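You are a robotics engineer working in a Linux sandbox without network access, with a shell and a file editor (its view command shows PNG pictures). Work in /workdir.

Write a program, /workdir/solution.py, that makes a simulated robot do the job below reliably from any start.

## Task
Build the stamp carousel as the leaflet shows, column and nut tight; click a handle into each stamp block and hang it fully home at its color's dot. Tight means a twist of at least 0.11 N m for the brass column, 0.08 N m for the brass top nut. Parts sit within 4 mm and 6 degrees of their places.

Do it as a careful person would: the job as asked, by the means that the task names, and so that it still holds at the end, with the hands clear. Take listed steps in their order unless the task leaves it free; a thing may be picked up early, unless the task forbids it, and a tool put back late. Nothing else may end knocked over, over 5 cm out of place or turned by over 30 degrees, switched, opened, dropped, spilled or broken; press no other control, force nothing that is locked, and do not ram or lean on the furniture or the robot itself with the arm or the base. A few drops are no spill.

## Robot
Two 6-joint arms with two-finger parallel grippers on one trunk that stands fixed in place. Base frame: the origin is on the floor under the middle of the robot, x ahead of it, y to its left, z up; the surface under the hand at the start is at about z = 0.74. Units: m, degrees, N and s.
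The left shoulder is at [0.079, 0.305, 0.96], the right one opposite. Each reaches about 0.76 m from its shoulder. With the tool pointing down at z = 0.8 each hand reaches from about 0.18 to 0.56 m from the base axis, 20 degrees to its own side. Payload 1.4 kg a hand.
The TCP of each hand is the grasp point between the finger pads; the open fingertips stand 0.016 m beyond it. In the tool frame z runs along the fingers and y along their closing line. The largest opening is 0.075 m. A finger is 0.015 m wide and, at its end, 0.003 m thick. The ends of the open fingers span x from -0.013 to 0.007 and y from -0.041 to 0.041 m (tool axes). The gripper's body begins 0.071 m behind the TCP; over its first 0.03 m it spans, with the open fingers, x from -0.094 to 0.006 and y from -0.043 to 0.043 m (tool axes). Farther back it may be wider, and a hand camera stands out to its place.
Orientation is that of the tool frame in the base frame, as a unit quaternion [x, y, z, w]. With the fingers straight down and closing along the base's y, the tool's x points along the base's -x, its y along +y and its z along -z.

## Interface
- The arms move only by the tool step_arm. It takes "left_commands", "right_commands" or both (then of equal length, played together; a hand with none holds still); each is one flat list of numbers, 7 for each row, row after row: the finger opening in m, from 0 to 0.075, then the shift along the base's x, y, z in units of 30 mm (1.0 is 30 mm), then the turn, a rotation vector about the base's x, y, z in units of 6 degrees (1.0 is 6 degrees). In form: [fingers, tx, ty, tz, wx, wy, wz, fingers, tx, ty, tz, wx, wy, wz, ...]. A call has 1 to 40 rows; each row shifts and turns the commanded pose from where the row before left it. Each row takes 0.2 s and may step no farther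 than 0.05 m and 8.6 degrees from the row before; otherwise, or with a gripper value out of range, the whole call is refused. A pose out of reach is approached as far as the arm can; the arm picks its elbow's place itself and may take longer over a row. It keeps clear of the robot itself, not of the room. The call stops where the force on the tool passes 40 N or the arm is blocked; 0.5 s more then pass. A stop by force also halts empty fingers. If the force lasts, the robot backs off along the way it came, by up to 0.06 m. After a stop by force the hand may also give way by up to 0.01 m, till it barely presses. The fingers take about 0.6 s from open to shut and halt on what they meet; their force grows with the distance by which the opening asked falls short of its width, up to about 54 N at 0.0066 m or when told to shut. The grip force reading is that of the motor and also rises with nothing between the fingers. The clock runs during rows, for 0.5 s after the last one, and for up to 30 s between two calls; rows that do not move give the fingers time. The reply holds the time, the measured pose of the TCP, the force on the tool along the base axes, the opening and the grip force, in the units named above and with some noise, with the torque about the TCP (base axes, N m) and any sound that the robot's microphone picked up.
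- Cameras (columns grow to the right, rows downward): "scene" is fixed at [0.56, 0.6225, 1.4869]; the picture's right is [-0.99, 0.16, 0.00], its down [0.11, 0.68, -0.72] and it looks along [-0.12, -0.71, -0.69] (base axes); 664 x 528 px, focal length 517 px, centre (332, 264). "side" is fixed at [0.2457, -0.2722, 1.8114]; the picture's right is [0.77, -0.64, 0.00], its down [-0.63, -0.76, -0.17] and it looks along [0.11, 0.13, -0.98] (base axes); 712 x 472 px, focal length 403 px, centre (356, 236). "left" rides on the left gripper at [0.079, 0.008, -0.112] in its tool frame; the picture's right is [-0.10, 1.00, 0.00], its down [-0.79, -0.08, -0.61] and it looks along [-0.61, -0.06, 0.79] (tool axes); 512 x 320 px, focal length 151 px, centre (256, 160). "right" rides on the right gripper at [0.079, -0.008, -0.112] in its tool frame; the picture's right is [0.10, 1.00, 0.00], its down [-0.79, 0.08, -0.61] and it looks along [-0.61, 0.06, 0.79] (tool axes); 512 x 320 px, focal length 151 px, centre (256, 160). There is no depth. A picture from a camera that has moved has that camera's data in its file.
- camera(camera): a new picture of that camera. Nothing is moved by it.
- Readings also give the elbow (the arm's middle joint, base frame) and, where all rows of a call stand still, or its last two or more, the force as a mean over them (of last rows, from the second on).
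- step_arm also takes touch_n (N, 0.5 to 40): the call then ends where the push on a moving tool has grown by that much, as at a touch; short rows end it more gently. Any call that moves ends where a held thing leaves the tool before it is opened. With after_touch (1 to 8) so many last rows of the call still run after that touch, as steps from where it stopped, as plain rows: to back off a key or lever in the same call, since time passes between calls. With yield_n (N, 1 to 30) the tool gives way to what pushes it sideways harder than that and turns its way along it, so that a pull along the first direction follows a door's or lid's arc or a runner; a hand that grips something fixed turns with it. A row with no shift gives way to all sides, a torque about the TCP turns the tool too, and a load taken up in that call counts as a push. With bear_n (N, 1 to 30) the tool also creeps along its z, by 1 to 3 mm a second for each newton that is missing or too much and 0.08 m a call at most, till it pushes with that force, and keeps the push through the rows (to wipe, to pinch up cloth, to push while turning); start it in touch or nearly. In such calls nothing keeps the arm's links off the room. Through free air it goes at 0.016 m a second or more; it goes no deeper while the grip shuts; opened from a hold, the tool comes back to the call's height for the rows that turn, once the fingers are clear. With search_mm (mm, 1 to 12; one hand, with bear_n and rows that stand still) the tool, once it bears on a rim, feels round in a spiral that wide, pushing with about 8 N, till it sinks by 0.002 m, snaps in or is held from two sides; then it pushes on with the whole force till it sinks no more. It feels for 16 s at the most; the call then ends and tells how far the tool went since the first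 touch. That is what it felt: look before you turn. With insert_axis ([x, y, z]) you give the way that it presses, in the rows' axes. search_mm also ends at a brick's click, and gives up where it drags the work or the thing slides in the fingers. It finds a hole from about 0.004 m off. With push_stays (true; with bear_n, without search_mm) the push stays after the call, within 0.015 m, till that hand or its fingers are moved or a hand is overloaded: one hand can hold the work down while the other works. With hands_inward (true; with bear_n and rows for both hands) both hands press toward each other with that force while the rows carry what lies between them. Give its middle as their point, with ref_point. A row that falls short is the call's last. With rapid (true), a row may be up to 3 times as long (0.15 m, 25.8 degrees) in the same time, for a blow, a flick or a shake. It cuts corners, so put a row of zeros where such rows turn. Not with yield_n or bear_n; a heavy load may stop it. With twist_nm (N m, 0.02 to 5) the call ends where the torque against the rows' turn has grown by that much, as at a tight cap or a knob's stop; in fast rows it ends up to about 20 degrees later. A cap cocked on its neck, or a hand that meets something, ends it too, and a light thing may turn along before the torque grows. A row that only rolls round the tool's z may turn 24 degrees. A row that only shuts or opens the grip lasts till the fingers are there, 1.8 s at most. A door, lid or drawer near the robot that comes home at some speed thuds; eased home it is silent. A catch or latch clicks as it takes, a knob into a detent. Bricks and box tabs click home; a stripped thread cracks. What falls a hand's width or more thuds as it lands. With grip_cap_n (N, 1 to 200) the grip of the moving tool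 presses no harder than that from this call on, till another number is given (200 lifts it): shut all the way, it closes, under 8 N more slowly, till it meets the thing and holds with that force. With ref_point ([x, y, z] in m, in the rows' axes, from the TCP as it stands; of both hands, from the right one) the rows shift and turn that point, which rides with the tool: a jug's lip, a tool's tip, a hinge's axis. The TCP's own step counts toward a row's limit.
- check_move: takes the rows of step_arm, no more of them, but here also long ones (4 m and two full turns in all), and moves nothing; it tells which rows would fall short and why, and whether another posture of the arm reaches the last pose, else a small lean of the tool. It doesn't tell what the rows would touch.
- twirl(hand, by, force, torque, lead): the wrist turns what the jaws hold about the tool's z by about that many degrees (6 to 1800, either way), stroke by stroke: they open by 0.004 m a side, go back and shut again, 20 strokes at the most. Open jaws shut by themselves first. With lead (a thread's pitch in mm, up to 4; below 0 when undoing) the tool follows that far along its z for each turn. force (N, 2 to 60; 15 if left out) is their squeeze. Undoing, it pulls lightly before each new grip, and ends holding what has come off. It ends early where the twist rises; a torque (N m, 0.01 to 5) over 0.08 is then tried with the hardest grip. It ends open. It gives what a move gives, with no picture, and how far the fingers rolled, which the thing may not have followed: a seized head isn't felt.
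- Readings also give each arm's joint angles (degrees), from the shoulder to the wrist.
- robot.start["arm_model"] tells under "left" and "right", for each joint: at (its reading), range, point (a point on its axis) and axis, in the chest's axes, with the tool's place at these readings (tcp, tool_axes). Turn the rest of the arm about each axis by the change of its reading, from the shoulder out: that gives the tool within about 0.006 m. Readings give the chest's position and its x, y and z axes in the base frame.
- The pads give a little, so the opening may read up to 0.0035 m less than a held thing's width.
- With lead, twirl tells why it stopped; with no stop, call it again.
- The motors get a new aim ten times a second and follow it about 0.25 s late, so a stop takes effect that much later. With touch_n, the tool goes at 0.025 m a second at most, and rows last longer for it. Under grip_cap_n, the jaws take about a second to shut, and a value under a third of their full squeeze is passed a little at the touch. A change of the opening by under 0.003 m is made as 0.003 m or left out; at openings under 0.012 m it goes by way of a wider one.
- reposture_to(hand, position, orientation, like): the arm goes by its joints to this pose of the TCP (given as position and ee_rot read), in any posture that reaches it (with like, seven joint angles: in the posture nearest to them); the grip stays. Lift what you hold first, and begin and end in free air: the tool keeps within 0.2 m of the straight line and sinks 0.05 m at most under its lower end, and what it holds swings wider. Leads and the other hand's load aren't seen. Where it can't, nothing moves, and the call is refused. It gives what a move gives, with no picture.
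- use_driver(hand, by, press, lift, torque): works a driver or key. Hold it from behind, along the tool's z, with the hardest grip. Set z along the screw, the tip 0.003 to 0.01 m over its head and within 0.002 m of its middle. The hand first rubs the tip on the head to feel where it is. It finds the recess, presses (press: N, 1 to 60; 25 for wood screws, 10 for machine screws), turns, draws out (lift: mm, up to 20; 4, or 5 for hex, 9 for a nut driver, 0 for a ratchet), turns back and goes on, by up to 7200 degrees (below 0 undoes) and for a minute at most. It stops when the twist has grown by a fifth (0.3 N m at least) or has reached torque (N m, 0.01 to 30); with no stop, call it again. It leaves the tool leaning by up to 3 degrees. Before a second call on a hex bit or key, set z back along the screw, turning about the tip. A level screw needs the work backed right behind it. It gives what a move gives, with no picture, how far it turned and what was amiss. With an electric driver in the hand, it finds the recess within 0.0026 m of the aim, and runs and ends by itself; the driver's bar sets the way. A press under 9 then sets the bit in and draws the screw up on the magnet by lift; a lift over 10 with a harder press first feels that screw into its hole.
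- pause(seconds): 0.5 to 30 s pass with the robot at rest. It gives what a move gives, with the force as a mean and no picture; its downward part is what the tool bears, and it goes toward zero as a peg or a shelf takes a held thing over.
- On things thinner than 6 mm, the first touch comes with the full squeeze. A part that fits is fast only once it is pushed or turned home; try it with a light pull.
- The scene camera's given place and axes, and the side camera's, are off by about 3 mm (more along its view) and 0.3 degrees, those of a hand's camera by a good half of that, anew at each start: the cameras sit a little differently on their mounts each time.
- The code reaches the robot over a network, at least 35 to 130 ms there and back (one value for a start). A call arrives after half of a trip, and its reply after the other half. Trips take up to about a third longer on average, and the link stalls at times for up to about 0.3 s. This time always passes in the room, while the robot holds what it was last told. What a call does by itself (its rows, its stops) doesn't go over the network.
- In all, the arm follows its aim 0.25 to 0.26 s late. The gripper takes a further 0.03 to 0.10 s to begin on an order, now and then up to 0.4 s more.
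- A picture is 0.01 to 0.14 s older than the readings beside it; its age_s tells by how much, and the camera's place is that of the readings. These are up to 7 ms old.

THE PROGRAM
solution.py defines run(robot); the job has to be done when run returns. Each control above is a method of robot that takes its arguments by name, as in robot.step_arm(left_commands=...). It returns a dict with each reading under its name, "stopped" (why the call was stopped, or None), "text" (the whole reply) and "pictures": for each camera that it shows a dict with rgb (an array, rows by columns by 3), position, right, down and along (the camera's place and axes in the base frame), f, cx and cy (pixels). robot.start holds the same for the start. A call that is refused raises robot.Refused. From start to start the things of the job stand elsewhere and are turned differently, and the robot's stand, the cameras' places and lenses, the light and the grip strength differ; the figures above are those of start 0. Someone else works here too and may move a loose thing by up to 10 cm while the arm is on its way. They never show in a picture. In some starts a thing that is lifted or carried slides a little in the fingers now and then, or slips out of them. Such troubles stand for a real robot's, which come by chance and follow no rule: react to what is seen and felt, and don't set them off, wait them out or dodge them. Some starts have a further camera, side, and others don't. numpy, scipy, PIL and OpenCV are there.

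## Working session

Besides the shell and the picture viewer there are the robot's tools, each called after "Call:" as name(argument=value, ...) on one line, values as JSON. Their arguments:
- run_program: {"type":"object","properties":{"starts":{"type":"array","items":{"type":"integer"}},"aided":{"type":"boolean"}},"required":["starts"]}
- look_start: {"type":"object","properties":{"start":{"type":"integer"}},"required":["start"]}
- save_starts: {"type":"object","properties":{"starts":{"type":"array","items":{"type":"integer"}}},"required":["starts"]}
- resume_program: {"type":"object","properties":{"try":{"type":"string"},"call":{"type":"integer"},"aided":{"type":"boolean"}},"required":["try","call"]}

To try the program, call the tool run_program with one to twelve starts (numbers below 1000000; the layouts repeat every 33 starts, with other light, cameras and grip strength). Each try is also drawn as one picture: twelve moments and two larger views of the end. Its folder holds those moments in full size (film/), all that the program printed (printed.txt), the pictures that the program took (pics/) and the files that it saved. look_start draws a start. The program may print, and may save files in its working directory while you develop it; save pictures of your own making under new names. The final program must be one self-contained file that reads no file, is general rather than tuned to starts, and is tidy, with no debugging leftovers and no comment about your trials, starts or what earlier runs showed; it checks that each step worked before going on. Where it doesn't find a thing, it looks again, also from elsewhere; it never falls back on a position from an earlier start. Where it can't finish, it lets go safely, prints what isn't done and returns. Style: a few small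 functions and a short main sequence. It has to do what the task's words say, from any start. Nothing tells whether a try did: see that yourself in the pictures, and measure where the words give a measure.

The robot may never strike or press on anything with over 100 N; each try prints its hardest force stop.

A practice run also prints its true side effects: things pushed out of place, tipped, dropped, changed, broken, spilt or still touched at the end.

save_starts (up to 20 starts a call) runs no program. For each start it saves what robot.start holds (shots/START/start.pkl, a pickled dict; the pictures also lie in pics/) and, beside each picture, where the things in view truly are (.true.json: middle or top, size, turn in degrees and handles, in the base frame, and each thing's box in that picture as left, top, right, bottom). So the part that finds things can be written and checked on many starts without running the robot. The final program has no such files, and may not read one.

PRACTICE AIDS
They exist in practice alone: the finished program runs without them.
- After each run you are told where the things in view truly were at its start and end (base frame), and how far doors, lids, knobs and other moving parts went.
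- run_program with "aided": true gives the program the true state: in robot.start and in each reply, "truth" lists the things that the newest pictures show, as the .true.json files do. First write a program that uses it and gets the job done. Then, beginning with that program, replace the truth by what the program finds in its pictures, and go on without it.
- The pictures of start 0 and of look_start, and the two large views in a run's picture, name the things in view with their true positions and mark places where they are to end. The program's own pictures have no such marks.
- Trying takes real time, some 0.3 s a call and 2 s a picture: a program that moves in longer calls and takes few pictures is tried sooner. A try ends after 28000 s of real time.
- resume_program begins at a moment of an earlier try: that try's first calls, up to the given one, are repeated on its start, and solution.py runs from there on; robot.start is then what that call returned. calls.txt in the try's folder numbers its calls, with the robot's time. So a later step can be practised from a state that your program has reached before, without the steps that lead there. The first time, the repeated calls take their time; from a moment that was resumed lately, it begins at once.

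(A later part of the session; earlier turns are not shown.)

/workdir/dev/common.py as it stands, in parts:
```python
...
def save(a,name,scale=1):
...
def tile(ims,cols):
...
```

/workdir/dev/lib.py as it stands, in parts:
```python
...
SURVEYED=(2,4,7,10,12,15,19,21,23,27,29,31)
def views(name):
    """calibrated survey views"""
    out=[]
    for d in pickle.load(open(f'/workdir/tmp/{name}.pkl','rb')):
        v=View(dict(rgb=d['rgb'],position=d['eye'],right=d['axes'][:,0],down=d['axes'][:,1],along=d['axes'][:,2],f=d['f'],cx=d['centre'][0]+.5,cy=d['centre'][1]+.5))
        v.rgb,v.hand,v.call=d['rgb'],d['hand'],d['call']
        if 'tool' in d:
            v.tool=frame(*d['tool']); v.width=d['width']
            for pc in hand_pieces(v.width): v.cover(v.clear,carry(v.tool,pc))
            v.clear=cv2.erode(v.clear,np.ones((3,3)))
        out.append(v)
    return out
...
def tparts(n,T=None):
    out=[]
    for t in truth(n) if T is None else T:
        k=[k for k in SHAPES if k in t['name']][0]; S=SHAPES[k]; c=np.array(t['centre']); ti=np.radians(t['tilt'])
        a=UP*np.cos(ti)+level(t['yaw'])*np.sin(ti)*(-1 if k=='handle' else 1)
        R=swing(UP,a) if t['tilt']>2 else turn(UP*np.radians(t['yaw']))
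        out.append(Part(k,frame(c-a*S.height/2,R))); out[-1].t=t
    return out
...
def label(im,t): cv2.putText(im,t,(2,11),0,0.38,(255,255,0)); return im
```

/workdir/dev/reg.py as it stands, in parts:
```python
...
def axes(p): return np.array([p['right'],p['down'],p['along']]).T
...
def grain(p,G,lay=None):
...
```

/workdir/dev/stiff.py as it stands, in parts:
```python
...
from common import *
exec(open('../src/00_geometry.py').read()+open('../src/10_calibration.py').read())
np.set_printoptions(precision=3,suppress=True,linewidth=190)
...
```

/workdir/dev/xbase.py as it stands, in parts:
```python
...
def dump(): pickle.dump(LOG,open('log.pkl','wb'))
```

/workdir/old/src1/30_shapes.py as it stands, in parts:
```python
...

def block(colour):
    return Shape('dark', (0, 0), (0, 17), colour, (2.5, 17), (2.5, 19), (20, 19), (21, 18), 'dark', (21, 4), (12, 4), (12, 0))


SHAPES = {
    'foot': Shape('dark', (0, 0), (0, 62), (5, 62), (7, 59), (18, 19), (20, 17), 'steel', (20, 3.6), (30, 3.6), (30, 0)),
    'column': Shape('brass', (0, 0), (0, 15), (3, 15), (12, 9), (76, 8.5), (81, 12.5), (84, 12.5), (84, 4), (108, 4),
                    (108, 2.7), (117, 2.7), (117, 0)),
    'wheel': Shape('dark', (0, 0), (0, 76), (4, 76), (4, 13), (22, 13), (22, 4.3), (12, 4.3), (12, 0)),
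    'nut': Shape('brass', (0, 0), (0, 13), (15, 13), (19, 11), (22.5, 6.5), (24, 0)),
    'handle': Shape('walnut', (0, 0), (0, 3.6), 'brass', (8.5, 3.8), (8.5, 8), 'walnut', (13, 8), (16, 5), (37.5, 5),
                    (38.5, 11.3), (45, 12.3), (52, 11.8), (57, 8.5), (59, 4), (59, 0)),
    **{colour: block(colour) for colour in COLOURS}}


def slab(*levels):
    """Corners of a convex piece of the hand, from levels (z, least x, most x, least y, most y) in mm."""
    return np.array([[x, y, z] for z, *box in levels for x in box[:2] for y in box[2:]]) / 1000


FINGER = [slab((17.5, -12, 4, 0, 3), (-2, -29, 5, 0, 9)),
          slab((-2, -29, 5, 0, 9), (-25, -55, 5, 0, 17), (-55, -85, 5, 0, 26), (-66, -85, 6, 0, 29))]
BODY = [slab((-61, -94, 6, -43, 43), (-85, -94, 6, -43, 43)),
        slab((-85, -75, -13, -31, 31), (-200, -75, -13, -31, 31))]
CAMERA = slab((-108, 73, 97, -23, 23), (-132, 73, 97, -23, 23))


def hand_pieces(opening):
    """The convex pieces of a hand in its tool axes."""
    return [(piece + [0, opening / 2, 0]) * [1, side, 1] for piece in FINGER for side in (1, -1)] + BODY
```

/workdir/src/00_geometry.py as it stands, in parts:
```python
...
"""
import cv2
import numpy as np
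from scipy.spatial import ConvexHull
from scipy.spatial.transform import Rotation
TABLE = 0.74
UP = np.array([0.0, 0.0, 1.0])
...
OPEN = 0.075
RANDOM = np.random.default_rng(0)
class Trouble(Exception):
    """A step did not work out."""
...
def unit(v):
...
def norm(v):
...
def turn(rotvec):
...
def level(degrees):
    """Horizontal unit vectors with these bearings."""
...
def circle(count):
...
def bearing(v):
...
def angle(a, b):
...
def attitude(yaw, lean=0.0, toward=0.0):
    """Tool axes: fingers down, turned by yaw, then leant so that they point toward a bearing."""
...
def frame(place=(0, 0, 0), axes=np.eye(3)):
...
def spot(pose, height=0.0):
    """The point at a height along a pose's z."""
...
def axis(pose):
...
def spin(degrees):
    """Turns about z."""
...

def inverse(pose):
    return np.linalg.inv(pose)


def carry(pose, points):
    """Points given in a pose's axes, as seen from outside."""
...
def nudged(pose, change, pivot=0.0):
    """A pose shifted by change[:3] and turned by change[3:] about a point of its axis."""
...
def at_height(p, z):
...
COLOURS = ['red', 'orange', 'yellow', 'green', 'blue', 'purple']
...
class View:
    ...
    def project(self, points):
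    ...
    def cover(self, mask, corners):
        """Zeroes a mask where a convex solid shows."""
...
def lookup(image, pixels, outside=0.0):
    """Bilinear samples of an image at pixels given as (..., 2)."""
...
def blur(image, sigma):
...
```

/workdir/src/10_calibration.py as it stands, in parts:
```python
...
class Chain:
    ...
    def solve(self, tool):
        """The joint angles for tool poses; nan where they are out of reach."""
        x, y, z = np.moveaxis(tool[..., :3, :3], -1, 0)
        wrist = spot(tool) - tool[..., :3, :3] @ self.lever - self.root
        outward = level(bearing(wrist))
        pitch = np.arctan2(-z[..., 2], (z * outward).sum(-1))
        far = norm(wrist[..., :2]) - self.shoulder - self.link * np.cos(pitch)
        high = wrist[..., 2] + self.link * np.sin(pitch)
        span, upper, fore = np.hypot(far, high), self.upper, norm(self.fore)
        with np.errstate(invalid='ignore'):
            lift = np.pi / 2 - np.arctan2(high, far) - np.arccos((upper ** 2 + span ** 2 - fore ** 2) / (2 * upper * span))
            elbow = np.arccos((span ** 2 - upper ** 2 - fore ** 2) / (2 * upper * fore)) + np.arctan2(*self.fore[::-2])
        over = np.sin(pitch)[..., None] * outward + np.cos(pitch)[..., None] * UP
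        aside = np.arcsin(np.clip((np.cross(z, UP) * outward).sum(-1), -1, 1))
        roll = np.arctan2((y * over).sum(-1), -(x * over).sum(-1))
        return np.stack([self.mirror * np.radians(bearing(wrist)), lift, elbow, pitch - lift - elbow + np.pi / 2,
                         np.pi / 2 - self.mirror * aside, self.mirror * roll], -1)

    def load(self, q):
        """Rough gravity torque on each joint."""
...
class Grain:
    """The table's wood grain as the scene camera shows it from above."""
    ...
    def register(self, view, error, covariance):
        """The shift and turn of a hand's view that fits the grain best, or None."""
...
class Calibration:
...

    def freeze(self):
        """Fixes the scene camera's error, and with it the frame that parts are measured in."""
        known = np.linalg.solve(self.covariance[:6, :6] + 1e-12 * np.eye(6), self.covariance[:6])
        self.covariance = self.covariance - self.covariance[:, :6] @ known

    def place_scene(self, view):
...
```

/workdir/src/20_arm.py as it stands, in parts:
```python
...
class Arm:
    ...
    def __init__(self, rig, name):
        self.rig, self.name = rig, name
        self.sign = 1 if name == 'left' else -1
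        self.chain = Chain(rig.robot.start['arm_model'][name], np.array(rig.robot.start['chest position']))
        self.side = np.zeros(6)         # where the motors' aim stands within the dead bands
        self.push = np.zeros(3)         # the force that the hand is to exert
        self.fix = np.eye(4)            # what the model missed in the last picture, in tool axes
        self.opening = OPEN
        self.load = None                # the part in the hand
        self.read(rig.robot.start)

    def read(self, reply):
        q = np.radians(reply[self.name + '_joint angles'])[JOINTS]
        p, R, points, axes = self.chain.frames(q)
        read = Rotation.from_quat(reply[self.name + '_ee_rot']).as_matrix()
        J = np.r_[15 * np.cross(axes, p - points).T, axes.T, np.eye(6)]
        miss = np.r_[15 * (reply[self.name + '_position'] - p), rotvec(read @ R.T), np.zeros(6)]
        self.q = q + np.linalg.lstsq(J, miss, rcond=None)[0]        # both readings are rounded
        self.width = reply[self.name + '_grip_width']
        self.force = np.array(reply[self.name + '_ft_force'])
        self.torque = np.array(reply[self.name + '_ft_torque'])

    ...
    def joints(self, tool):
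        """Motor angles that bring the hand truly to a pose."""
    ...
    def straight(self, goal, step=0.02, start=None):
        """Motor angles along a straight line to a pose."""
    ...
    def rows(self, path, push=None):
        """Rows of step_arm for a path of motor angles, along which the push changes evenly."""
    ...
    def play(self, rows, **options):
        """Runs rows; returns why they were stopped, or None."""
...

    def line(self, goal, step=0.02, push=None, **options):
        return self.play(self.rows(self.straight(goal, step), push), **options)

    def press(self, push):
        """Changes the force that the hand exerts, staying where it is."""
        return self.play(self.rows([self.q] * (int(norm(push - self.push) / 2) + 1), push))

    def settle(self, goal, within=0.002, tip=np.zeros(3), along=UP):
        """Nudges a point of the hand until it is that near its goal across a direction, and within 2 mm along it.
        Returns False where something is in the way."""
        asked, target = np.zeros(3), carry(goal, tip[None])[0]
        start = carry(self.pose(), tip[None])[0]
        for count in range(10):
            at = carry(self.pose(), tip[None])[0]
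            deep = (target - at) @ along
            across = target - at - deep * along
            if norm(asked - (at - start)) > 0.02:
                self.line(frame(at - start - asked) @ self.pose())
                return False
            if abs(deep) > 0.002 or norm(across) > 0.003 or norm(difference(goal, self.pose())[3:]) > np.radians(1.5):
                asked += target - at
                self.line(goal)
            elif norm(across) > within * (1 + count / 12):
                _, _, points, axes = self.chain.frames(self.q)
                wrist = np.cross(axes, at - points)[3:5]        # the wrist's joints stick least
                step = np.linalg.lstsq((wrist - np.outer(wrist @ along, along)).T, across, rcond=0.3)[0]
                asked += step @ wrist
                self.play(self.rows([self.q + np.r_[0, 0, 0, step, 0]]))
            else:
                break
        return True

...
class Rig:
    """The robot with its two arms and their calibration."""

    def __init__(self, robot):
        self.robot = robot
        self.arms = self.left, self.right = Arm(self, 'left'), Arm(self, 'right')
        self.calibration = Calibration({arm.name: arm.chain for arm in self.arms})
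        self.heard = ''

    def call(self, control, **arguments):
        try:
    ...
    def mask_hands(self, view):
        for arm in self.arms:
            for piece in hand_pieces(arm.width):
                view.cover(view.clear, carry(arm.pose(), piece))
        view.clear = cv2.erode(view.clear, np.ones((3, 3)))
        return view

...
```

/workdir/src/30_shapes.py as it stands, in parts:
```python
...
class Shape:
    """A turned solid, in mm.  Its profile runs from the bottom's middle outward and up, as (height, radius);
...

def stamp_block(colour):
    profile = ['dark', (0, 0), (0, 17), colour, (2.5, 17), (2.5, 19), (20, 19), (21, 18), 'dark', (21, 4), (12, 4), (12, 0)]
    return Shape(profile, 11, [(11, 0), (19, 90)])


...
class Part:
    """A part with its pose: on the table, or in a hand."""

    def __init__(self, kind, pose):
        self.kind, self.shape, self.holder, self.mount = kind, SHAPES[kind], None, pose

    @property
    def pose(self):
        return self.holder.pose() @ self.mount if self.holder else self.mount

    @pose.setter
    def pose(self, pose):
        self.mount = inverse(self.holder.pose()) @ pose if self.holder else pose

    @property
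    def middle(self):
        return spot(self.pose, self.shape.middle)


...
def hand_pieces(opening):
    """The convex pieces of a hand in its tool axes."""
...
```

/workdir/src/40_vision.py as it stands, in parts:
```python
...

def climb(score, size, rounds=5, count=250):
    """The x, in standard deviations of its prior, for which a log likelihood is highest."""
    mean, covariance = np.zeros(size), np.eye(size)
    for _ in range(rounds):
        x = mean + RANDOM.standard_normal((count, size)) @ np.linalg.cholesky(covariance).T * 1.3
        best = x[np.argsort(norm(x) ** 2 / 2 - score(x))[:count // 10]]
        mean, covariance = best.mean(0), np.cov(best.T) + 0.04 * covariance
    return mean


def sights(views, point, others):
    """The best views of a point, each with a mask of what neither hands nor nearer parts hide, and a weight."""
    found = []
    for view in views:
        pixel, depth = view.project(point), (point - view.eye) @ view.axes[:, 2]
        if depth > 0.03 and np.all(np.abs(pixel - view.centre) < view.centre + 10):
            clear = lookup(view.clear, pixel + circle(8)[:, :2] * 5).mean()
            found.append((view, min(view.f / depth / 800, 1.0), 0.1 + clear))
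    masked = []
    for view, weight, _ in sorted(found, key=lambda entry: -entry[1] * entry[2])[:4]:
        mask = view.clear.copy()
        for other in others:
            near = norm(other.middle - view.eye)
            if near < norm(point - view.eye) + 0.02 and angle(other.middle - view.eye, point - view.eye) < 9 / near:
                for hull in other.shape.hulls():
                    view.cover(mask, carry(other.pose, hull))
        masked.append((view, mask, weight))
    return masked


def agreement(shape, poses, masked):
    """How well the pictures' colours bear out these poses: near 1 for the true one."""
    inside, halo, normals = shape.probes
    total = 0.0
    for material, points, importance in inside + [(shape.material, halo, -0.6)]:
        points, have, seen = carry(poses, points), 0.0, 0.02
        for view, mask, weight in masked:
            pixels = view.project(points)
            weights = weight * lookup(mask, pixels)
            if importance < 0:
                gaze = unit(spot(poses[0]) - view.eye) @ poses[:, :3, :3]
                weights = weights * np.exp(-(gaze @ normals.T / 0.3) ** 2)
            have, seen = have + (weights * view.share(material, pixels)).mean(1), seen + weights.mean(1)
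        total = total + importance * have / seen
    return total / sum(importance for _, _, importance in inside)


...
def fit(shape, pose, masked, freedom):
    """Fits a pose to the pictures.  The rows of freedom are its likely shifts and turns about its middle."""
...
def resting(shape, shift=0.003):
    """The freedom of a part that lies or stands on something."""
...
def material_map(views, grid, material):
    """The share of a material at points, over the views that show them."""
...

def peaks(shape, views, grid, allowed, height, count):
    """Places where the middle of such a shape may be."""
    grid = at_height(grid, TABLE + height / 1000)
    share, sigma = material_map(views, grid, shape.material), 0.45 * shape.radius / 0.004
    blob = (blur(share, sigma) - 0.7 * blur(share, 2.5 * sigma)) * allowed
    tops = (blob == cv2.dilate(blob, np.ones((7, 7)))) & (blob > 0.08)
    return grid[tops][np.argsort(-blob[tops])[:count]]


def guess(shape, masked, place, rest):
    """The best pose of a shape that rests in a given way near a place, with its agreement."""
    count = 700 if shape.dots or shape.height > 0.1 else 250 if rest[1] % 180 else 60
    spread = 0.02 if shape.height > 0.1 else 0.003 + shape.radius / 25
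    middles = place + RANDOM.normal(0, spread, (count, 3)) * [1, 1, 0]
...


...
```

View /workdir/tmp/leaf.png

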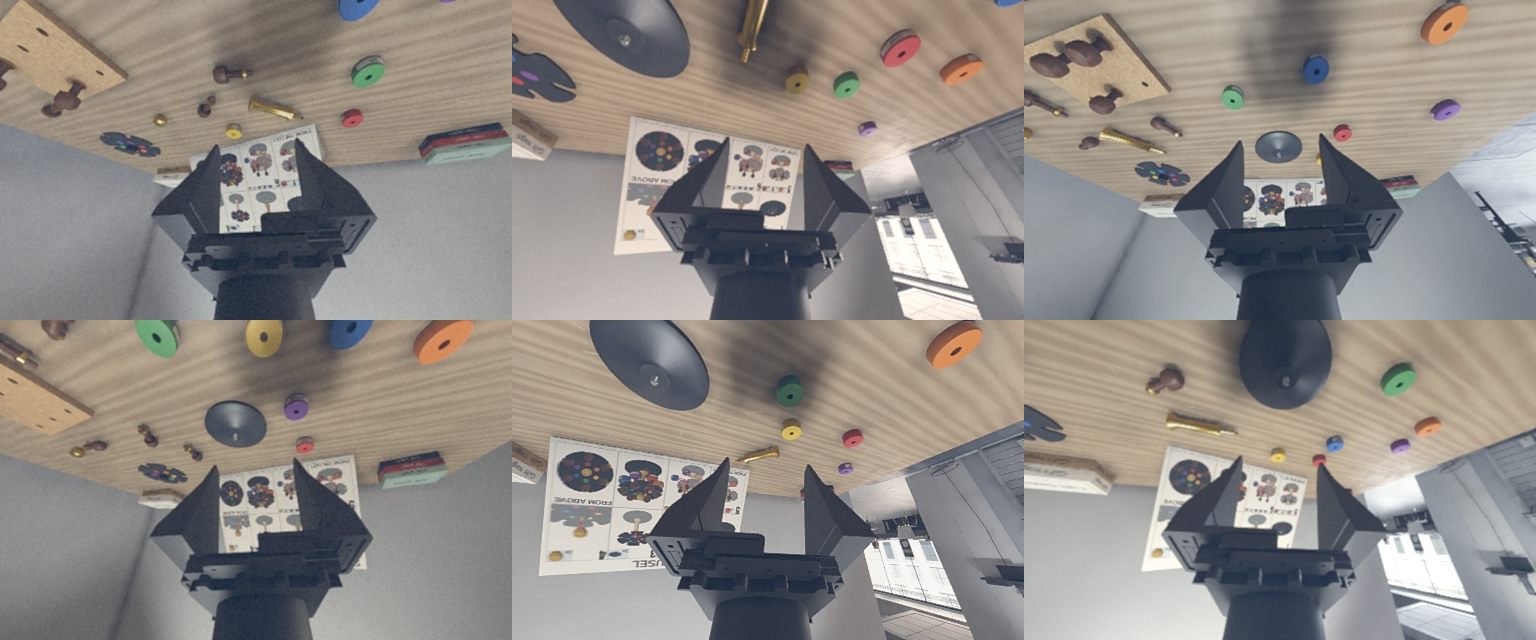

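```bash
cd /workdir; python - <<'E'
import re
p='src/00_geometry.py'; s=open(p).read()
s=s.replace('''import cv2
import numpy as np''','''from functools import lru_cache, partial

import cv2
import numpy as np''')
s=s.replace('''def inverse(pose):''','''def pitch(degrees):
    """Turns about y."""
    return frame(axes=turn(np.multiply.outer(np.radians(degrees), [0, 1, 0])))


def inverse(pose):''')
open(p,'w').write(s)

p='src/10_calibration.py'; s=open(p).read()
s=s.replace("pitch = np.arctan2(-z","dip = np.arctan2(-z").replace("np.cos(pitch)","np.cos(dip)").replace("np.sin(pitch)","np.sin(dip)").replace("elbow, pitch - lift","elbow, dip - lift")
s=s.replace('''    def freeze(self):
        """Fixes the scene camera's error, and with it the frame that parts are measured in."""
        known = np.linalg.solve(self.covariance[:6, :6] + 1e-12 * np.eye(6), self.covariance[:6])
        self.covariance = self.covariance - self.covariance[:, :6] @ known
''','''    def freeze(self, views):
        """Fixes the scene camera's error, and with it the frame to measure in; moves earlier views into that frame."""
        known = np.linalg.solve(self.covariance[:6, :6] + 1e-12 * np.eye(6), self.covariance[:6])
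        self.covariance = self.covariance - self.covariance[:, :6] @ known
        for view in views:
            x = self.grain.register(view, self.state[:6], np.diag([0.004] * 3 + [0.006] * 3) ** 2)
            if x is not None:
                view.eye, view.axes = view.eye + x[:3], turn(x[3:]) @ view.axes
''')
open(p,'w').write(s)

p='src/30_shapes.py'; s=open(p).read()
a=s.index('def stamp_block'); 
s=s[:a]+'''def block(colour):
    return ['dark', (0, 0), (0, 17), colour, (2.5, 17), (2.5, 19), (20, 19), (21, 18), 'dark']


def handle(tip):
    grip = [(13, 8), (16, 5), (37.5, 5), (38.5, 11.3), (45, 12.3), (52, 11.8), (57, 8.5), (59, 4), (59, 0)]
    return ['brass', (tip + 9, 8), 'walnut'] + [(tip + height, radius) for height, radius in grip]


SLOT = {colour: -60 * i for i, colour in enumerate(COLOURS)}       # bearings on the wheel
SHAPES = {
    'wheel': Shape(['dark', (0, 0), (0, 76), (4, 76), (4, 13), (22, 13), (22, 4.3), (12, 4.3), (12, 0)], 3, [(3, 0)],
                   [(colour, level(SLOT[colour]) * 0.0313 + UP * 0.0043, 0.0077) for colour in COLOURS]),
    'foot': Shape(['dark', (0, 0), (0, 62), (5, 62), (7, 59), (18, 19), (20, 17), (20, 3.6), (30, 3.6), (30, 0)], 6, [(6, 0)]),
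    **{f'{colour} stamp': Shape(block(colour) + handle(12), 11, [(11, 0), (17.5, 97)]) for colour in COLOURS},
    **{f'{colour} block': Shape(block(colour) + [(21, 4), (12, 4), (12, 0)], 11, [(11, 0), (19, 90)]) for colour in COLOURS},
    'column': Shape(['brass', (0, 0), (0, 15), (3, 15), (12, 9), (76, 8.5), (81, 12.5), (84, 12.5), (84, 4), (108, 4),
                     (108, 2.7), (117, 2.7), (117, 0)], 42, [(14, 91.5), (42, 0)]),
    'nut': Shape(['brass', (0, 0), (0, 13), (15, 13), (19, 11), (22.5, 6.5), (24, 0)], 11, [(11, 0), (13, 90)]),
    'handle': Shape(['walnut', (0, 0), (0, 3.6), 'brass', (8.5, 3.8)] + handle(0), 47,
                    [(12.3, 90), (52, 0), (12.3, 103), (27.3, 90), (12, 180)])}


class Part:
    """A part with its pose: on the table, in a hand, or built into the carousel."""

    def __init__(self, kind, pose):
        self.kind, self.shape, self.mount = kind, SHAPES[kind], pose
        self.holder, self.built, self.score = None, False, 1.0

    @property
    def pose(self):
        return self.holder.pose() @ self.mount if self.holder else self.mount

    @pose.setter
    def pose(self, pose):
        self.mount = inverse(self.holder.pose()) @ pose if self.holder else pose

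    @property
    def middle(self):
        return spot(self.pose, self.shape.middle)

    @property
    def surface(self):
        return carry(self.pose, self.shape.surface)

    def pass_to(self, arm):
        """Notes that a hand, or none, holds the part from now on."""
        pose = self.pose
        if self.holder:
            self.holder.load = None
        if arm:
            arm.load = self
        self.holder = arm
        self.pose = pose


def slab(*levels):
    """Corners of a convex piece of the hand, from levels (z, least x, most x, least y, most y) in mm."""
    return np.array([[x, y, z] for z, *box in levels for x in box[:2] for y in box[2:]]) / 1000


FINGER = [slab((17.5, -12, 4, 0, 3), (-2, -29, 5, 0, 9)),
          slab((-2, -29, 5, 0, 9), (-25, -55, 5, 0, 17), (-55, -85, 5, 0, 26), (-66, -85, 6, 0, 29))]
BODY = [slab((-61, -94, 6, -43, 43), (-85, -94, 6, -43, 43)),
        slab((-85, -75, -13, -31, 31), (-200, -75, -13, -31, 31))]
CAMERA_AND_WRIST = [slab((-106, 0, 99, -25, 25), (-135, 0, 99, -25, 25)),
                    slab((-130, -90, 0, -45, 45), (-275, -90, 0, -45, 45))]
PAD = np.array([-0.004, 0.0, 0.008])        # the middle of the finger pads


class Hand:
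    """The solid of a hand in its tool axes."""

    def __init__(self, opening):
        self.pieces = [(piece + [0, opening / 2, 0]) * [1, side, 1] for piece in FINGER for side in (1, -1)] + BODY
        hulls = [ConvexHull(piece) for piece in self.pieces + CAMERA_AND_WRIST]
        self.planes = [np.unique(hull.equations.round(5), axis=0) for hull in hulls]
        edges = [pair for hull in hulls for pair in hull.points[hull.simplices[:, :2]]]
        points = [np.linspace(a, b, int(norm(b - a) / 0.012) + 2) for a, b in edges] + [hull.points for hull in hulls]
        self.surface = np.unique(np.vstack(points).round(4), axis=0)

    def gap(self, local):
        """Roughly the distance from points to the hand, up to 4 cm."""
        gaps = np.full(local.shape[:-1], 0.04)
        near = (np.abs(local - [0, 0, -0.13]) < [0.14, 0.11, 0.19]).all(-1)
        gaps[near] = np.min([(planes[:, :3] @ local[near].T + planes[:, 3:]).max(0) for planes in self.planes], 0)
        return np.minimum(gaps, 0.04)


@lru_cache(maxsize=None)
def whole_millimetre_hand(millimetres):
    return Hand(millimetres / 1000)


def hand(opening):
    return whole_millimetre_hand(round(opening * 1000))
'''
open(p,'w').write(s)

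p='src/20_arm.py'; s=open(p).read()
s=s.replace("for piece in hand_pieces(arm.width):","for piece in hand(arm.width).pieces:")
s=s.replace('''    """The robot with its two arms and their calibration."""''','''    """The robot with its two arms and their calibration, and what it knows of the table and the parts."""''')
s=s.replace("""        self.heard = ''

    def call""","""        self.table, self.parts, self.heard = None, [], ''

    def call""")
open(p,'w').write(s)
E
sed -i 's/hand_pieces(v.width)/hand(v.width).pieces/' dev/lib.py
python - <<'E'
p='/workdir/src/40_vision.py'; s=open(p).read()
a=s.index('def sights'); b=s.index('def agreement')
s=s[:a]+'''def sights(views, points, others):
    """The best views of some points, each with a mask of what neither hands nor other parts hide, and a weight."""
    found, centre = [], points.mean(0)
    for view in views:
        depth = (centre - view.eye) @ view.axes[:, 2]
        clear = lookup(view.clear, view.project(points)).mean()
        if depth > 0.03 and clear > 0.02:
            found.append((view, min(view.f / depth / 800, 1.0), clear))
    masked = []
    for view, weight, _ in sorted(found, key=lambda entry: -entry[1] * entry[2])[:4]:
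        mask = view.clear.copy()
        rays = points[:, None] + unit(view.eye - points)[:, None] * np.arange(0.006, 0.2, 0.003)[:, None]
        for other in others:
            if norm(other.middle - centre) < 0.3 and other.shape.gap(carry(inverse(other.pose), rays)).min() < 0:
                for hull in other.shape.hulls():
                    view.cover(mask, carry(other.pose, hull))
        masked.append((view, mask, weight))
    return masked


def sample(part):
    """Some points of a part's surface, clear of its two ends."""
    points = part.shape.surface[np.abs(part.shape.surface[:, 2] / part.shape.height - 0.55) < 0.44]
    return carry(part.pose, points[::len(points) // 60 + 1])


'''+s[b:]
a=s.index('def guess')
s=s[:a]+'''def guesses(shape, masked, place, rest):
    """Likely poses of a shape that rests in a given way near a place, with their agreement."""
    long = shape.height > 0.1
    count = 1000 if shape.dots or long else 250 if rest[1] % 180 else 60
    spread = 0.02 if long else 0.003 + shape.radius / 25
    middles = place + RANDOM.normal(0, spread, (count, 3)) * [1, 1, 0]
    poses = frame(middles) @ spin(RANDOM.uniform(0, 360, count)) @ pitch(rest[1]) @ frame(-UP * shape.middle)
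    scores = agreement(shape, poses, masked)
    reversed_ = axis(poses) @ axis(poses[scores.argmax()]) < 0
    freedom = np.diag([spread / 2, spread / 2, 0, 0, 0, 0.15])[[0, 1, 5]]
    for pose in [poses[scores.argmax()]] + [poses[(scores + reversed_).argmax()]] * (long and rest[1] > 0):
        x = climb(lambda x: 150 * agreement(shape, nudged(pose, x @ freedom, shape.middle), masked), 3, 3 + long, 60)
        pose = nudged(pose, x @ freedom, shape.middle)
        yield agreement(shape, pose[None], masked)[0], pose


def search(kind, count, views, allowed, known):
    """Finds up to so many parts of a kind, clear of those that are known."""
    shape, likely, found = SHAPES[kind], [], []
    for rank, rest in enumerate(shape.rests):
        for place in peaks(shape, views, allowed, rest[0], count + 3):
            masked = sights(views, place + circle(8) * shape.radius, known)
            doubt = rank * (0.015 if kind == 'handle' else 0.08)
            likely += [(score - doubt, pose) for score, pose in guesses(shape, masked, place, rest) if masked]
    for score, pose in sorted(likely, key=lambda entry: -entry[0]):
        part = Part(kind, pose)
        core = carry(pose, UP * np.linspace(0.2, 0.9, 6)[:, None] * shape.height)
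        apart = all(other.shape.gap(carry(inverse(other.pose), core)).min() > 0.003 for other in known + found)
        if score > 0.15 and apart and len(found) < count:
            part.pose, part.score = fit(shape, pose, sights(views, sample(part), known + found), resting(shape))
            if part.score > 0.25:
                found.append(part)
    return found
'''
s=s.replace('''def peaks(shape, views, grid, allowed, height, count):
    """Places where the middle of such a shape may be."""
    grid = at_height(grid, TABLE + height / 1000)
    share, sigma = material_map(views, grid, shape.material), 0.45 * shape.radius / 0.004''','''def peaks(shape, views, allowed, height, count):
    """Places where the middle of such a shape may be."""
    grid = GRID + UP * height / 1000
    share, sigma = material_map(views, grid, shape.material), 0.45 * shape.radius / CELL''')
s=s.replace('''def climb(''','''GRID, CELL = Grain.grid([0.15, -0.9], [0.95, 0.8])[::2, ::2], 2 * Grain.CELL


def climb(''',1)
s=s.replace("    total = 0.0\n    for material, points, importance","    total = np.zeros(len(poses))\n    for material, points, importance")
open(p,'w').write(s)
E
cat > src/50_table.py <<'E'


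# ---------------------------------------------------------------- the table, and keeping clear of what is on it

def opened(mask, size):
    return cv2.morphologyEx(np.uint8(mask), cv2.MORPH_OPEN, np.ones((size, size)))


def main_patch(mask):
    """The convex hull of a mask's largest patch."""
    outlines = cv2.findContours(mask, cv2.RETR_EXTERNAL, cv2.CHAIN_APPROX_SIMPLE)[0]
    patch = np.zeros_like(mask)
    return cv2.fillConvexPoly(patch, cv2.convexHull(max(outlines, key=cv2.contourArea)), 1) if outlines else patch


def distance_map(mask):
    return (cv2.distanceTransform(np.uint8(mask == 0), cv2.DIST_L2, 5) - 0.5) * CELL


def on_map(image, points, outside):
    return lookup(image, ((points[..., :2] - GRID[0, 0, :2]) / CELL)[..., ::-1], outside)


class Table:
    """Maps of the table's top, of the cork rack, and of large things that are no parts."""

    def __init__(self, views):
        self.bare = blur(material_map(views, GRID, 'wood'), 1) > 0.45
        self.top = main_patch(opened(self.bare, 5))
        self.rack = main_patch(opened(material_map(views, GRID + UP * 0.015, 'cork') * self.top > 0.6, 5))
        self.edge = distance_map(1 - self.top)
        self.layers = []

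    def note_clutter(self, parts):
        covered = (self.top > self.bare) & (distance_map(self.rack) > 0.01)
        for part in parts:
            covered &= norm((GRID - part.middle)[..., :2]) > part.shape.radius + 0.02
        self.layers = [(distance_map(self.rack), TABLE + 0.015), (distance_map(opened(covered, 15)), TABLE + 0.3)]

    def gap(self, points):
        """How far points stay from the rack and the clutter."""
        return np.min([np.maximum(on_map(far, points, 1.0), points[..., 2] - top) for far, top in self.layers], 0)


def obstacles(arm, *without):
    """Surface points of all that an arm must not touch."""
    other = arm.other
    return np.vstack([part.surface for part in arm.rig.parts if part not in (arm.load, *without)]
                     + [carry(other.pose(), hand(other.width).surface)])


def clearance(rig, solid, poses, cloud):
    """How far a solid stays from everything at each of these poses.  The flat table may be come nearer to."""
    surface = carry(poses, solid.surface)
    gaps = np.minimum(2.5 * (surface[..., 2] - TABLE), rig.table.gap(surface) if rig.table else 1.0)
    return np.minimum(gaps.min(-1), solid.gap(carry(inverse(poses), cloud)).min(-1))


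def free_room(rig, places, *without):
    """The radius of bare table round some places."""
    room = np.minimum(on_map(rig.table.edge, places, 0.0), rig.table.gap(places))
    for part in rig.parts:
        if part not in without and not part.holder:
            room = np.minimum(room, cKDTree(part.surface[:, :2]).query(places[..., :2])[0])
    return room


def raised(arm, q, degrees):
    """Motor angles with the shoulder drawn back, which lifts the hand and, as far as can be, keeps its lean."""
    return np.clip(q + np.radians(degrees) * np.array([0, -1, 0, 1, 0, 0]), *(arm.chain.limits + [[0.04], [-0.04]]))


def through(corners):
    """Motor angles for rows that start and end gently and pass the given ones."""
    corners = np.array(corners)
    sizes = np.degrees(np.abs(np.diff(corners, axis=0))) / [4.5, 4.5, 5.5, 7, 7, 8]
    ends = np.r_[0, np.cumsum(sizes.max(1) + 1e-6)]
    share = np.linspace(0, 1, int(1.15 * ends[-1]) + 4)[1:]
    along = ends[-1] * (share - np.sin(2 * np.pi * share) / 10)
    return np.array([np.interp(along, ends, joint) for joint in corners.T]).T


def path_clearance(arm, path, cloud):
    tools = np.array([arm.pose(q) for q in path])
    gaps = clearance(arm.rig, hand(max(arm.opening, arm.width)), tools, cloud)
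    if arm.load:
        gaps = np.minimum(gaps, clearance(arm.rig, arm.load.shape, tools @ arm.load.mount, cloud))
    return gaps


def travel(arm, goal):
    """Takes the hand to a pose, over whatever is in the way.  An idle other hand is parked first."""
    if not arm.other.load and norm(spot(arm.other.pose()) - spot(arm.other.home)) > 0.03:
        swing_over(arm.other, arm.other.joints(arm.other.home))
    swing_over(arm, arm.joints(goal))


def swing_over(arm, goal):
    cloud, best = obstacles(arm), (-1.0, None)
    wanted = np.clip(0.8 * path_clearance(arm, [arm.q, goal], cloud).min(), 0.001, 0.025)
    for first, second in sorted(product((0, 6, 13, 22, 32), repeat=2), key=sum):
        path = through([arm.q, raised(arm, arm.q, first), raised(arm, goal, second), goal])
        gaps = path_clearance(arm, (path[1:] + path[:-1]) / 2, cloud)
        apart = np.minimum(np.abs(path - arm.q).max(1), np.abs(path - goal).max(1))[1:]
        spare = (gaps - np.interp(np.degrees(apart), [2, 9], [wanted, 0.028])).min()
        best = max(best, (spare, path), key=lambda entry: entry[0])
        if spare > 0:
            break
    if best[0] < -0.02:
        raise Trouble(f'the {arm.name} hand finds no free way')
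    arm.follow(best[1])
E
python - <<'E'
p='/workdir/src/00_geometry.py'; s=open(p).read()
s=s.replace("from functools import lru_cache, partial\n","from functools import lru_cache, partial\nfrom itertools import product\n").replace("import ConvexHull","import ConvexHull, cKDTree")
open(p,'w').write(s)
p='/workdir/src/20_arm.py'; s=open(p).read()
s=s.replace('''        self.load = None                # the part in the hand
''','''        self.load = None                # the part in the hand
        self.home = frame([0.2, 0.33 * self.sign, 0.95], attitude(0))
''')
s=s.replace('''    def read(self, reply):''','''    @property
    def other(self):
        return self.rig.arms[self.sign > 0]

    def read(self, reply):''')
s=s.replace('''    def line(self, goal, step=0.02, push=None, **options):
        return self.play(self.rows(self.straight(goal, step), push), **options)
''','''    def follow(self, path, push=None):
        stopped = self.play(self.rows(path, push))
        if stopped:
            raise Trouble(f'the {self.name} arm stopped: {stopped}')

    def line(self, goal, step=0.02):
        self.follow(self.straight(goal, step))
''')
s=s.replace('''        return self.play(self.rows([self.q] * (int(norm(push - self.push) / 2) + 1), push))''','''        self.follow([self.q] * (int(norm(push - self.push) / 2) + 1), push)''')
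s=s.replace("self.play(self.rows([self.q + np.r_[0, 0, 0, step, 0]]))","self.follow([self.q + np.r_[0, 0, 0, step, 0]])")
open(p,'w').write(s)
E
cat > src/60_plan.py <<'E'


# ---------------------------------------------------------------- choosing holds

ROLLS = spin(np.arange(0, 360, 15))
BACK = frame(-UP * 0.05)        # from where a hand closes in along its fingers
LIFT = UP * 0.04
FROM_ABOVE, ACROSS = (0, 10, 20, 30, 40, 47, 53, -15, -30), (90, 75, 60, 45, 105, 120, -90, -75, -60, -105, -120, -135)

# Where parts are held, in mm: from and to which height, how wide they are there, and the tilts of the hand.
KNOB, NECK, FERRULE = (41, 53, 24.6, FROM_ABOVE + ACROSS), (17, 26, 10, ACROSS), (8.5, 13, 16, ACROSS)
STATIONS = {
    'foot': [(22, 30, 7.2, FROM_ABOVE)], 'wheel': [(8, 22, 26, FROM_ABOVE)], 'nut': [(3, 15, 26, FROM_ABOVE + ACROSS)],
    'block': [(6, 20, 38, FROM_ABOVE + ACROSS)], 'column': [(92, 106, 8, FROM_ABOVE), (30, 44, 17.6, ACROSS)],
    'handle': [KNOB, NECK, FERRULE], 'stamp': [(53, 65, 24.6, FROM_ABOVE + ACROSS), (6, 20, 38, ACROSS)]}


class Hold:
    """A way to hold a part: its axis lies between the pads, tilted from the fingers' direction."""

    def __init__(self, station, tilt, place, margin):
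        low, high, self.width = np.array(station[:3]) / 1000
        self.tilt, self.height, self.opening = tilt, (low + high) / 2, min(self.width + 2 * margin, OPEN)
        self.mount = frame(place) @ pitch(180 + tilt) @ frame(-UP * self.height)
        x, _, z = carry(self.mount, UP * np.linspace(low, high, 9)[:, None]).T
        depth = np.min([0.0175 - z, 0.004 - x, 0.75 * (x + 0.012) + 0.66 * (0.0175 - z)], 0)
        self.cost = 6 * (1 - np.clip(depth / 0.006, 0, 1).mean()) + 40 * norm(place - PAD) + 0.008 / margin


@lru_cache(maxsize=None)
def holds(kind):
    """The holds in which the fingers meet nothing of the part but its station, the best first."""
    found = []
    for station in STATIONS[kind.split()[-1]]:
        margins = (0.008, 0.004) if kind == 'handle' else (0.01,)
        for tilt, x, z, margin in product(station[3], (-0.001, -0.004, -0.008), (0.005, 0.008, 0.011, 0.014), margins):
            hold = Hold(station, tilt, np.array([x, 0, z]), margin)
            if hold.cost < 6.2 and hand(hold.width + 0.002).gap(carry(hold.mount, SHAPES[kind].surface)).min() > 0:
                found.append(hold)
    return sorted(found, key=lambda hold: hold.cost)


class Goal:
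    """Poses that a part may take, each at a cost; the way that it comes there from; who may bring it, how tilted."""

    def __init__(self, poses, way=LIFT, costs=0.0, arms=None, tilt=180):
        self.poses, self.way, self.costs, self.arms, self.tilt = poses, way, costs, arms, tilt


def where(part):
    """The goal of taking a part up from where it is."""
    return Goal(part.pose @ spin(bearing(part.pose[2, :3])) @ ROLLS)


def strain(arm, tools, way):
    """The cost of working at these poses: leaning, or near the end of a joint's range."""
    room = np.min([arm.room(poses) for poses in (tools, tools @ BACK, frame(way) @ tools)], 0)
    lean = angle(axis(tools), -UP)
    askew = angle(-tools[..., :3, 0] * [1, 1, 0], (spot(tools) - arm.chain.root) * [1, 1, 0])
    return np.where(room > 2.5, np.maximum(14 - room, 0) / 8 + (lean / 35) ** 2 + (askew / 120) ** 2, np.inf)


def crowding(gap):
    return np.inf if gap < 0.0012 else max(0.009 - gap, 0) ** 2 / 0.004 ** 2


def cheapest(bounds, extra, limit=np.inf):
    """The least of bounds[i] + extra(i, how much it may be) under a limit, and its i."""
    best = limit, None
    for i in np.argsort(bounds):
        if bounds[i] >= best[0]:
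            break
        cost = bounds[i] + extra(i, best[0] - bounds[i])
        if cost < best[0]:
            best = cost, i
    return best if best[1] is not None else (np.inf, None)


def work_clearance(arm, opening, tool, way, cloud):
    poses = np.array([tool, tool @ frame(spot(BACK) / 2), tool @ BACK, frame(way / 2) @ tool, frame(way) @ tool])
    return clearance(arm.rig, hand(opening), poses, cloud[norm(cloud - spot(tool, -0.1)) < 0.27]).min()


def best_tool(arm, mount, opening, goal, cloud, limit=np.inf):
    """The cost and pose of the hand that has a part at its goal in the easiest way."""
    tools = goal.poses @ inverse(mount)
    above = carry(tools, hand(opening).corners)[..., 2].min(-1) > TABLE
    bounds = np.full(len(tools), np.inf)
    if above.any():
        bounds[above] = strain(arm, tools[above], goal.way)
    cost, i = cheapest(bounds + goal.costs, lambda i, _: crowding(work_clearance(arm, opening, tools[i], goal.way, cloud)), limit)
    return cost, None if i is None else tools[i]


def best_hold(arm, part, goals, choice, limit=30.0):
    """The cost and hold with which an arm best has a part at all these goals."""
    if any(arm not in (goal.arms or arm.rig.arms) for goal in goals):
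        return np.inf, None
    choice = [hold for hold in choice if all(abs(hold.tilt) <= goal.tilt for goal in goals)]
    cloud = np.vstack([other.surface for other in arm.rig.parts if other is not part])

    def extra(i, spare):
        total = 0.0
        for goal in goals:
            if total < spare:
                total += best_tool(arm, choice[i].mount, choice[i].opening, goal, cloud, spare - total)[0]
        return total
    cost, i = cheapest([hold.cost for hold in choice], extra, limit)
    return cost, None if i is None else choice[i]


def route(rig, part, goal):
    """The cheapest way for a part to its goal: its cost, and the arms with their holds in turn."""
    choice, best = holds(part.kind), (30.0, [])
    for arm in sorted(rig.arms, key=lambda arm: norm(part.middle - arm.chain.root)):
        cost, hold = best_hold(arm, part, [where(part), goal], choice, best[0])
        if hold:
            best = cost, [(arm, hold)]
    low = [hold for hold in choice if hold.height < 0.4 * part.shape.height and abs(hold.tilt) > 55]
    high = [hold for hold in choice if hold.height > 0.75 * part.shape.height and abs(hold.tilt) < 25]
    for arm in rig.arms if low and high else ():
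        first, giving = best_hold(arm, part, [where(part)], low, best[0])
        second, taking = best_hold(arm.other, part, [goal], high, best[0] - first)
        if taking and giving:
            best = first + second, [(arm, giving), (arm.other, taking)]
    return best


def meeting(part, hold):
    """Poses for the hand that holds a part and for the other one to take it over, low above the table."""
    giver, taker, count = part.holder, part.holder.other, 20000
    places = RANDOM.uniform([0.25, -0.3, TABLE + 0.04], [0.6, 0.3, TABLE + 0.22], (count, 3))
    poses = frame(places, Rotation.random(count, random_state=RANDOM).as_matrix()) @ frame(-UP * part.shape.middle)
    gives = poses @ inverse(part.mount)
    takes = poses @ spin(RANDOM.uniform(0, 360, count)) @ inverse(hold.mount)
    risk = 15 * (places[:, 2] - TABLE) + 30 * np.maximum(0.12 - on_map(giver.rig.table.edge, places, 0.0), 0)
    cloud = np.vstack([other.surface for other in giver.rig.parts if other is not part])
    giving = hand(giver.width + 0.02)

    def extra(i, _):
        room = min(work_clearance(giver, giver.width + 0.02, gives[i], 0 * UP, cloud),
                   work_clearance(taker, hold.opening, takes[i], 0 * UP, cloud),
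                   clearance(giver.rig, part.shape, poses[i], cloud))
        between = work_clearance(taker, hold.opening, takes[i], 0 * UP, carry(gives[i], giving.surface))
        return crowding(room / 3) + crowding(between / 1.5)
    i = cheapest(strain(giver, gives, 0 * UP) + strain(taker, takes, 0 * UP) + risk, extra)[1]
    if i is None:
        raise Trouble('the hands find no place to meet')
    return gives[i], takes[i]


def free_places(rig, part, dislike):
    """The goal of resting a part on bare table, at places that are disliked the least."""
    places = GRID[::2, ::2].reshape(-1, 3)
    size = max(part.shape.radius, part.shape.height * 0.7 * (part.shape.rests[0][1] > 0))
    spare = free_room(rig, places, part) - size
    costs = np.where(spare > 0.008, dislike(places) + 40 * np.maximum(0.04 - spare, 0), np.inf)
    best = np.argsort(costs)[RANDOM.integers(0, 1 + RANDOM.integers(0, 250, 240))]
    height, tilt = part.shape.rests[0]
    poses = frame(places[best] + UP * height / 1000) @ spin(RANDOM.uniform(0, 360, 240)) @ pitch(tilt)
    return Goal(poses @ ROLLS[RANDOM.integers(0, 24, 240)] @ frame(-UP * part.shape.middle), costs=costs[best])
E
python - <<'E'
p='/workdir/src/30_shapes.py'; s=open(p).read()
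s=s.replace('''        points = [np.linspace(a, b, int(norm(b - a) / 0.012) + 2) for a, b in edges] + [hull.points for hull in hulls]
''','''        self.corners = np.vstack([hull.points for hull in hulls])
        points = [np.linspace(a, b, int(norm(b - a) / 0.012) + 2) for a, b in edges] + [self.corners]
''')
open(p,'w').write(s)
p='/workdir/dev/lib.py'; s=open(p).read()
s=s.replace("k=[k for k in SHAPES if k in t['name']][0]","k=[k for k in SHAPES if 'stamp' not in k and k in t['name'].replace('stamp block','block')][0]")
open(p,'w').write(s)
E
cd dev; cat > d1.py <<'E'
from lib import *
ims=[]
for n in [int(a) for a in sys.argv[2:]] or SURVEYED:
    vs=views(f's{n}')[:9]; t0=time.time()
    tb=Table(vs); known=[]
    for k in SHAPES:
        if 'stamp' not in k: known+=search(k,6 if k=='handle' else 1,vs,tb.top,known)
    tb.note_clutter(known)
    pickle.dump((tb.__dict__,[(p.kind,p.pose,p.score) for p in known]),open(f'/workdir/tmp/w{n}.pkl','wb'))
    T=tparts(n); res=[]; D=[]; cen=lambda p: spot(p.pose,p.shape.height/2)
    for t in T:
        c=[p for p in known if p.kind==t.kind]; p=min(c,key=lambda p:norm(cen(p)-cen(t))) if c else None
        if p is None or norm(cen(p)-cen(t))>0.015: res.append(f'MISS {t.kind} {cen(t)} tilt {t.t["tilt"]}'); continue
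        D.append((p,t,cen(p)-cen(t)))
    X=np.array([[1,*t.middle[:2]] for p,t,d in D]); Y=np.array([d[:2] for p,t,d in D]); E=Y-X@np.linalg.lstsq(X,Y,rcond=None)[0]
    for (p,t,d),e in zip(D,E):
        an=abs(angle(axis(p.pose),UP)-t.t['tilt']); an=min(an,abs(180-angle(axis(p.pose),UP)-t.t['tilt']))
        if norm(e)>0.002 or an>4 or p.score<0.55 or abs(d[2])>0.002: res.append('%s %.2f %.1f%s'%(p.kind[:3],p.score,norm(e)*1e3,' a%.0f'%an if an>3 else '')+(' z%.0f'%(d[2]*1e3) if abs(d[2])>0.002 else ''))
    (_,_),(w,h),_=cv2.minAreaRect(cv2.findNonZero(tb.rack))
    print(n,'%.0fs'%(time.time()-t0),len(known),'rack',round(w*4+4),round(h*4+4),' | '.join(res),flush=True)
    im=np.uint8(np.dstack([(tb.layers[1][0]<0)*255,tb.top*60+tb.bare*60,tb.rack*255]))
    for p in known:
        for c in np.int32((p.surface[:,:2]-GRID[0,0,:2])/CELL+.5): im[c[0],c[1]]=255
    ims.append(label(np.ascontiguousarray(im[::-1,::-1]),str(n)))
save(tile(ims,3),f'd1_{sys.argv[1]}.png')
E
(python d1.py a 2 4 7 10 12 15 > /tmp/a.txt 2>&1 &) ; python d1.py b 19 21 23 27 29 31 > /tmp/b.txt 2>&1; sleep 8; cat /tmp/a.txt /tmp/b.txt; python -c "
from common import *
save(np.vstack([np.array(Image.open('/workdir/tmp/d1_%s.png'%k)) for k in 'ab']),'d1.png')"
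```

```text
Traceback (most recent call last):
  File "/workdir/dev/d1.py", line 7, in <module>
    if 'stamp' not in k: known+=search(k,6 if k=='handle' else 1,vs,tb.top,known)
                                ~~~~~~^^^^^^^^^^^^^^^^^^^^^^^^^^^^^^^^^^^^^^^^^^^
  File "/workdir/src/40_vision.py", line 150, in search
    likely += [(score - doubt, pose) for score, pose in guesses(shape, masked, place, rest) if masked]
                                                        ~~~~~~~^^^^^^^^^^^^^^^^^^^^^^^^^^^^
  File "/workdir/src/40_vision.py", line 137, in guesses
    for pose in [poses[scores.argmax()]] + [poses[(scores + reversed_).argmax()]] * (long and rest[1] > 0):
                                           ~~~~~~~~~~~~~~~~~~~~~~~~~~~~~~~~~~~~~~~^~~~~~~~~~~~~~~~~~~~~~~~
TypeError: can't multiply sequence by non-int of type 'numpy.bool'
Traceback (most recent call last):
  File "/workdir/dev/d1.py", line 7, in <module>
    if 'stamp' not in k: known+=search(k,6 if k=='handle' else 1,vs,tb.top,known)
                                ~~~~~~^^^^^^^^^^^^^^^^^^^^^^^^^^^^^^^^^^^^^^^^^^^
  File "/workdir/src/40_vision.py", line 150, in search
    likely += [(score - doubt, pose) for score, pose in guesses(shape, masked, place, rest) if masked]
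                                                        ~~~~~~~^^^^^^^^^^^^^^^^^^^^^^^^^^^^
  File "/workdir/src/40_vision.py", line 137, in guesses
    for pose in [poses[scores.argmax()]] + [poses[(scores + reversed_).argmax()]] * (long and rest[1] > 0):
                                           ~~~~~~~~~~~~~~~~~~~~~~~~~~~~~~~~~~~~~~~^~~~~~~~~~~~~~~~~~~~~~~~
TypeError: can't multiply sequence by non-int of type 'numpy.bool'
```

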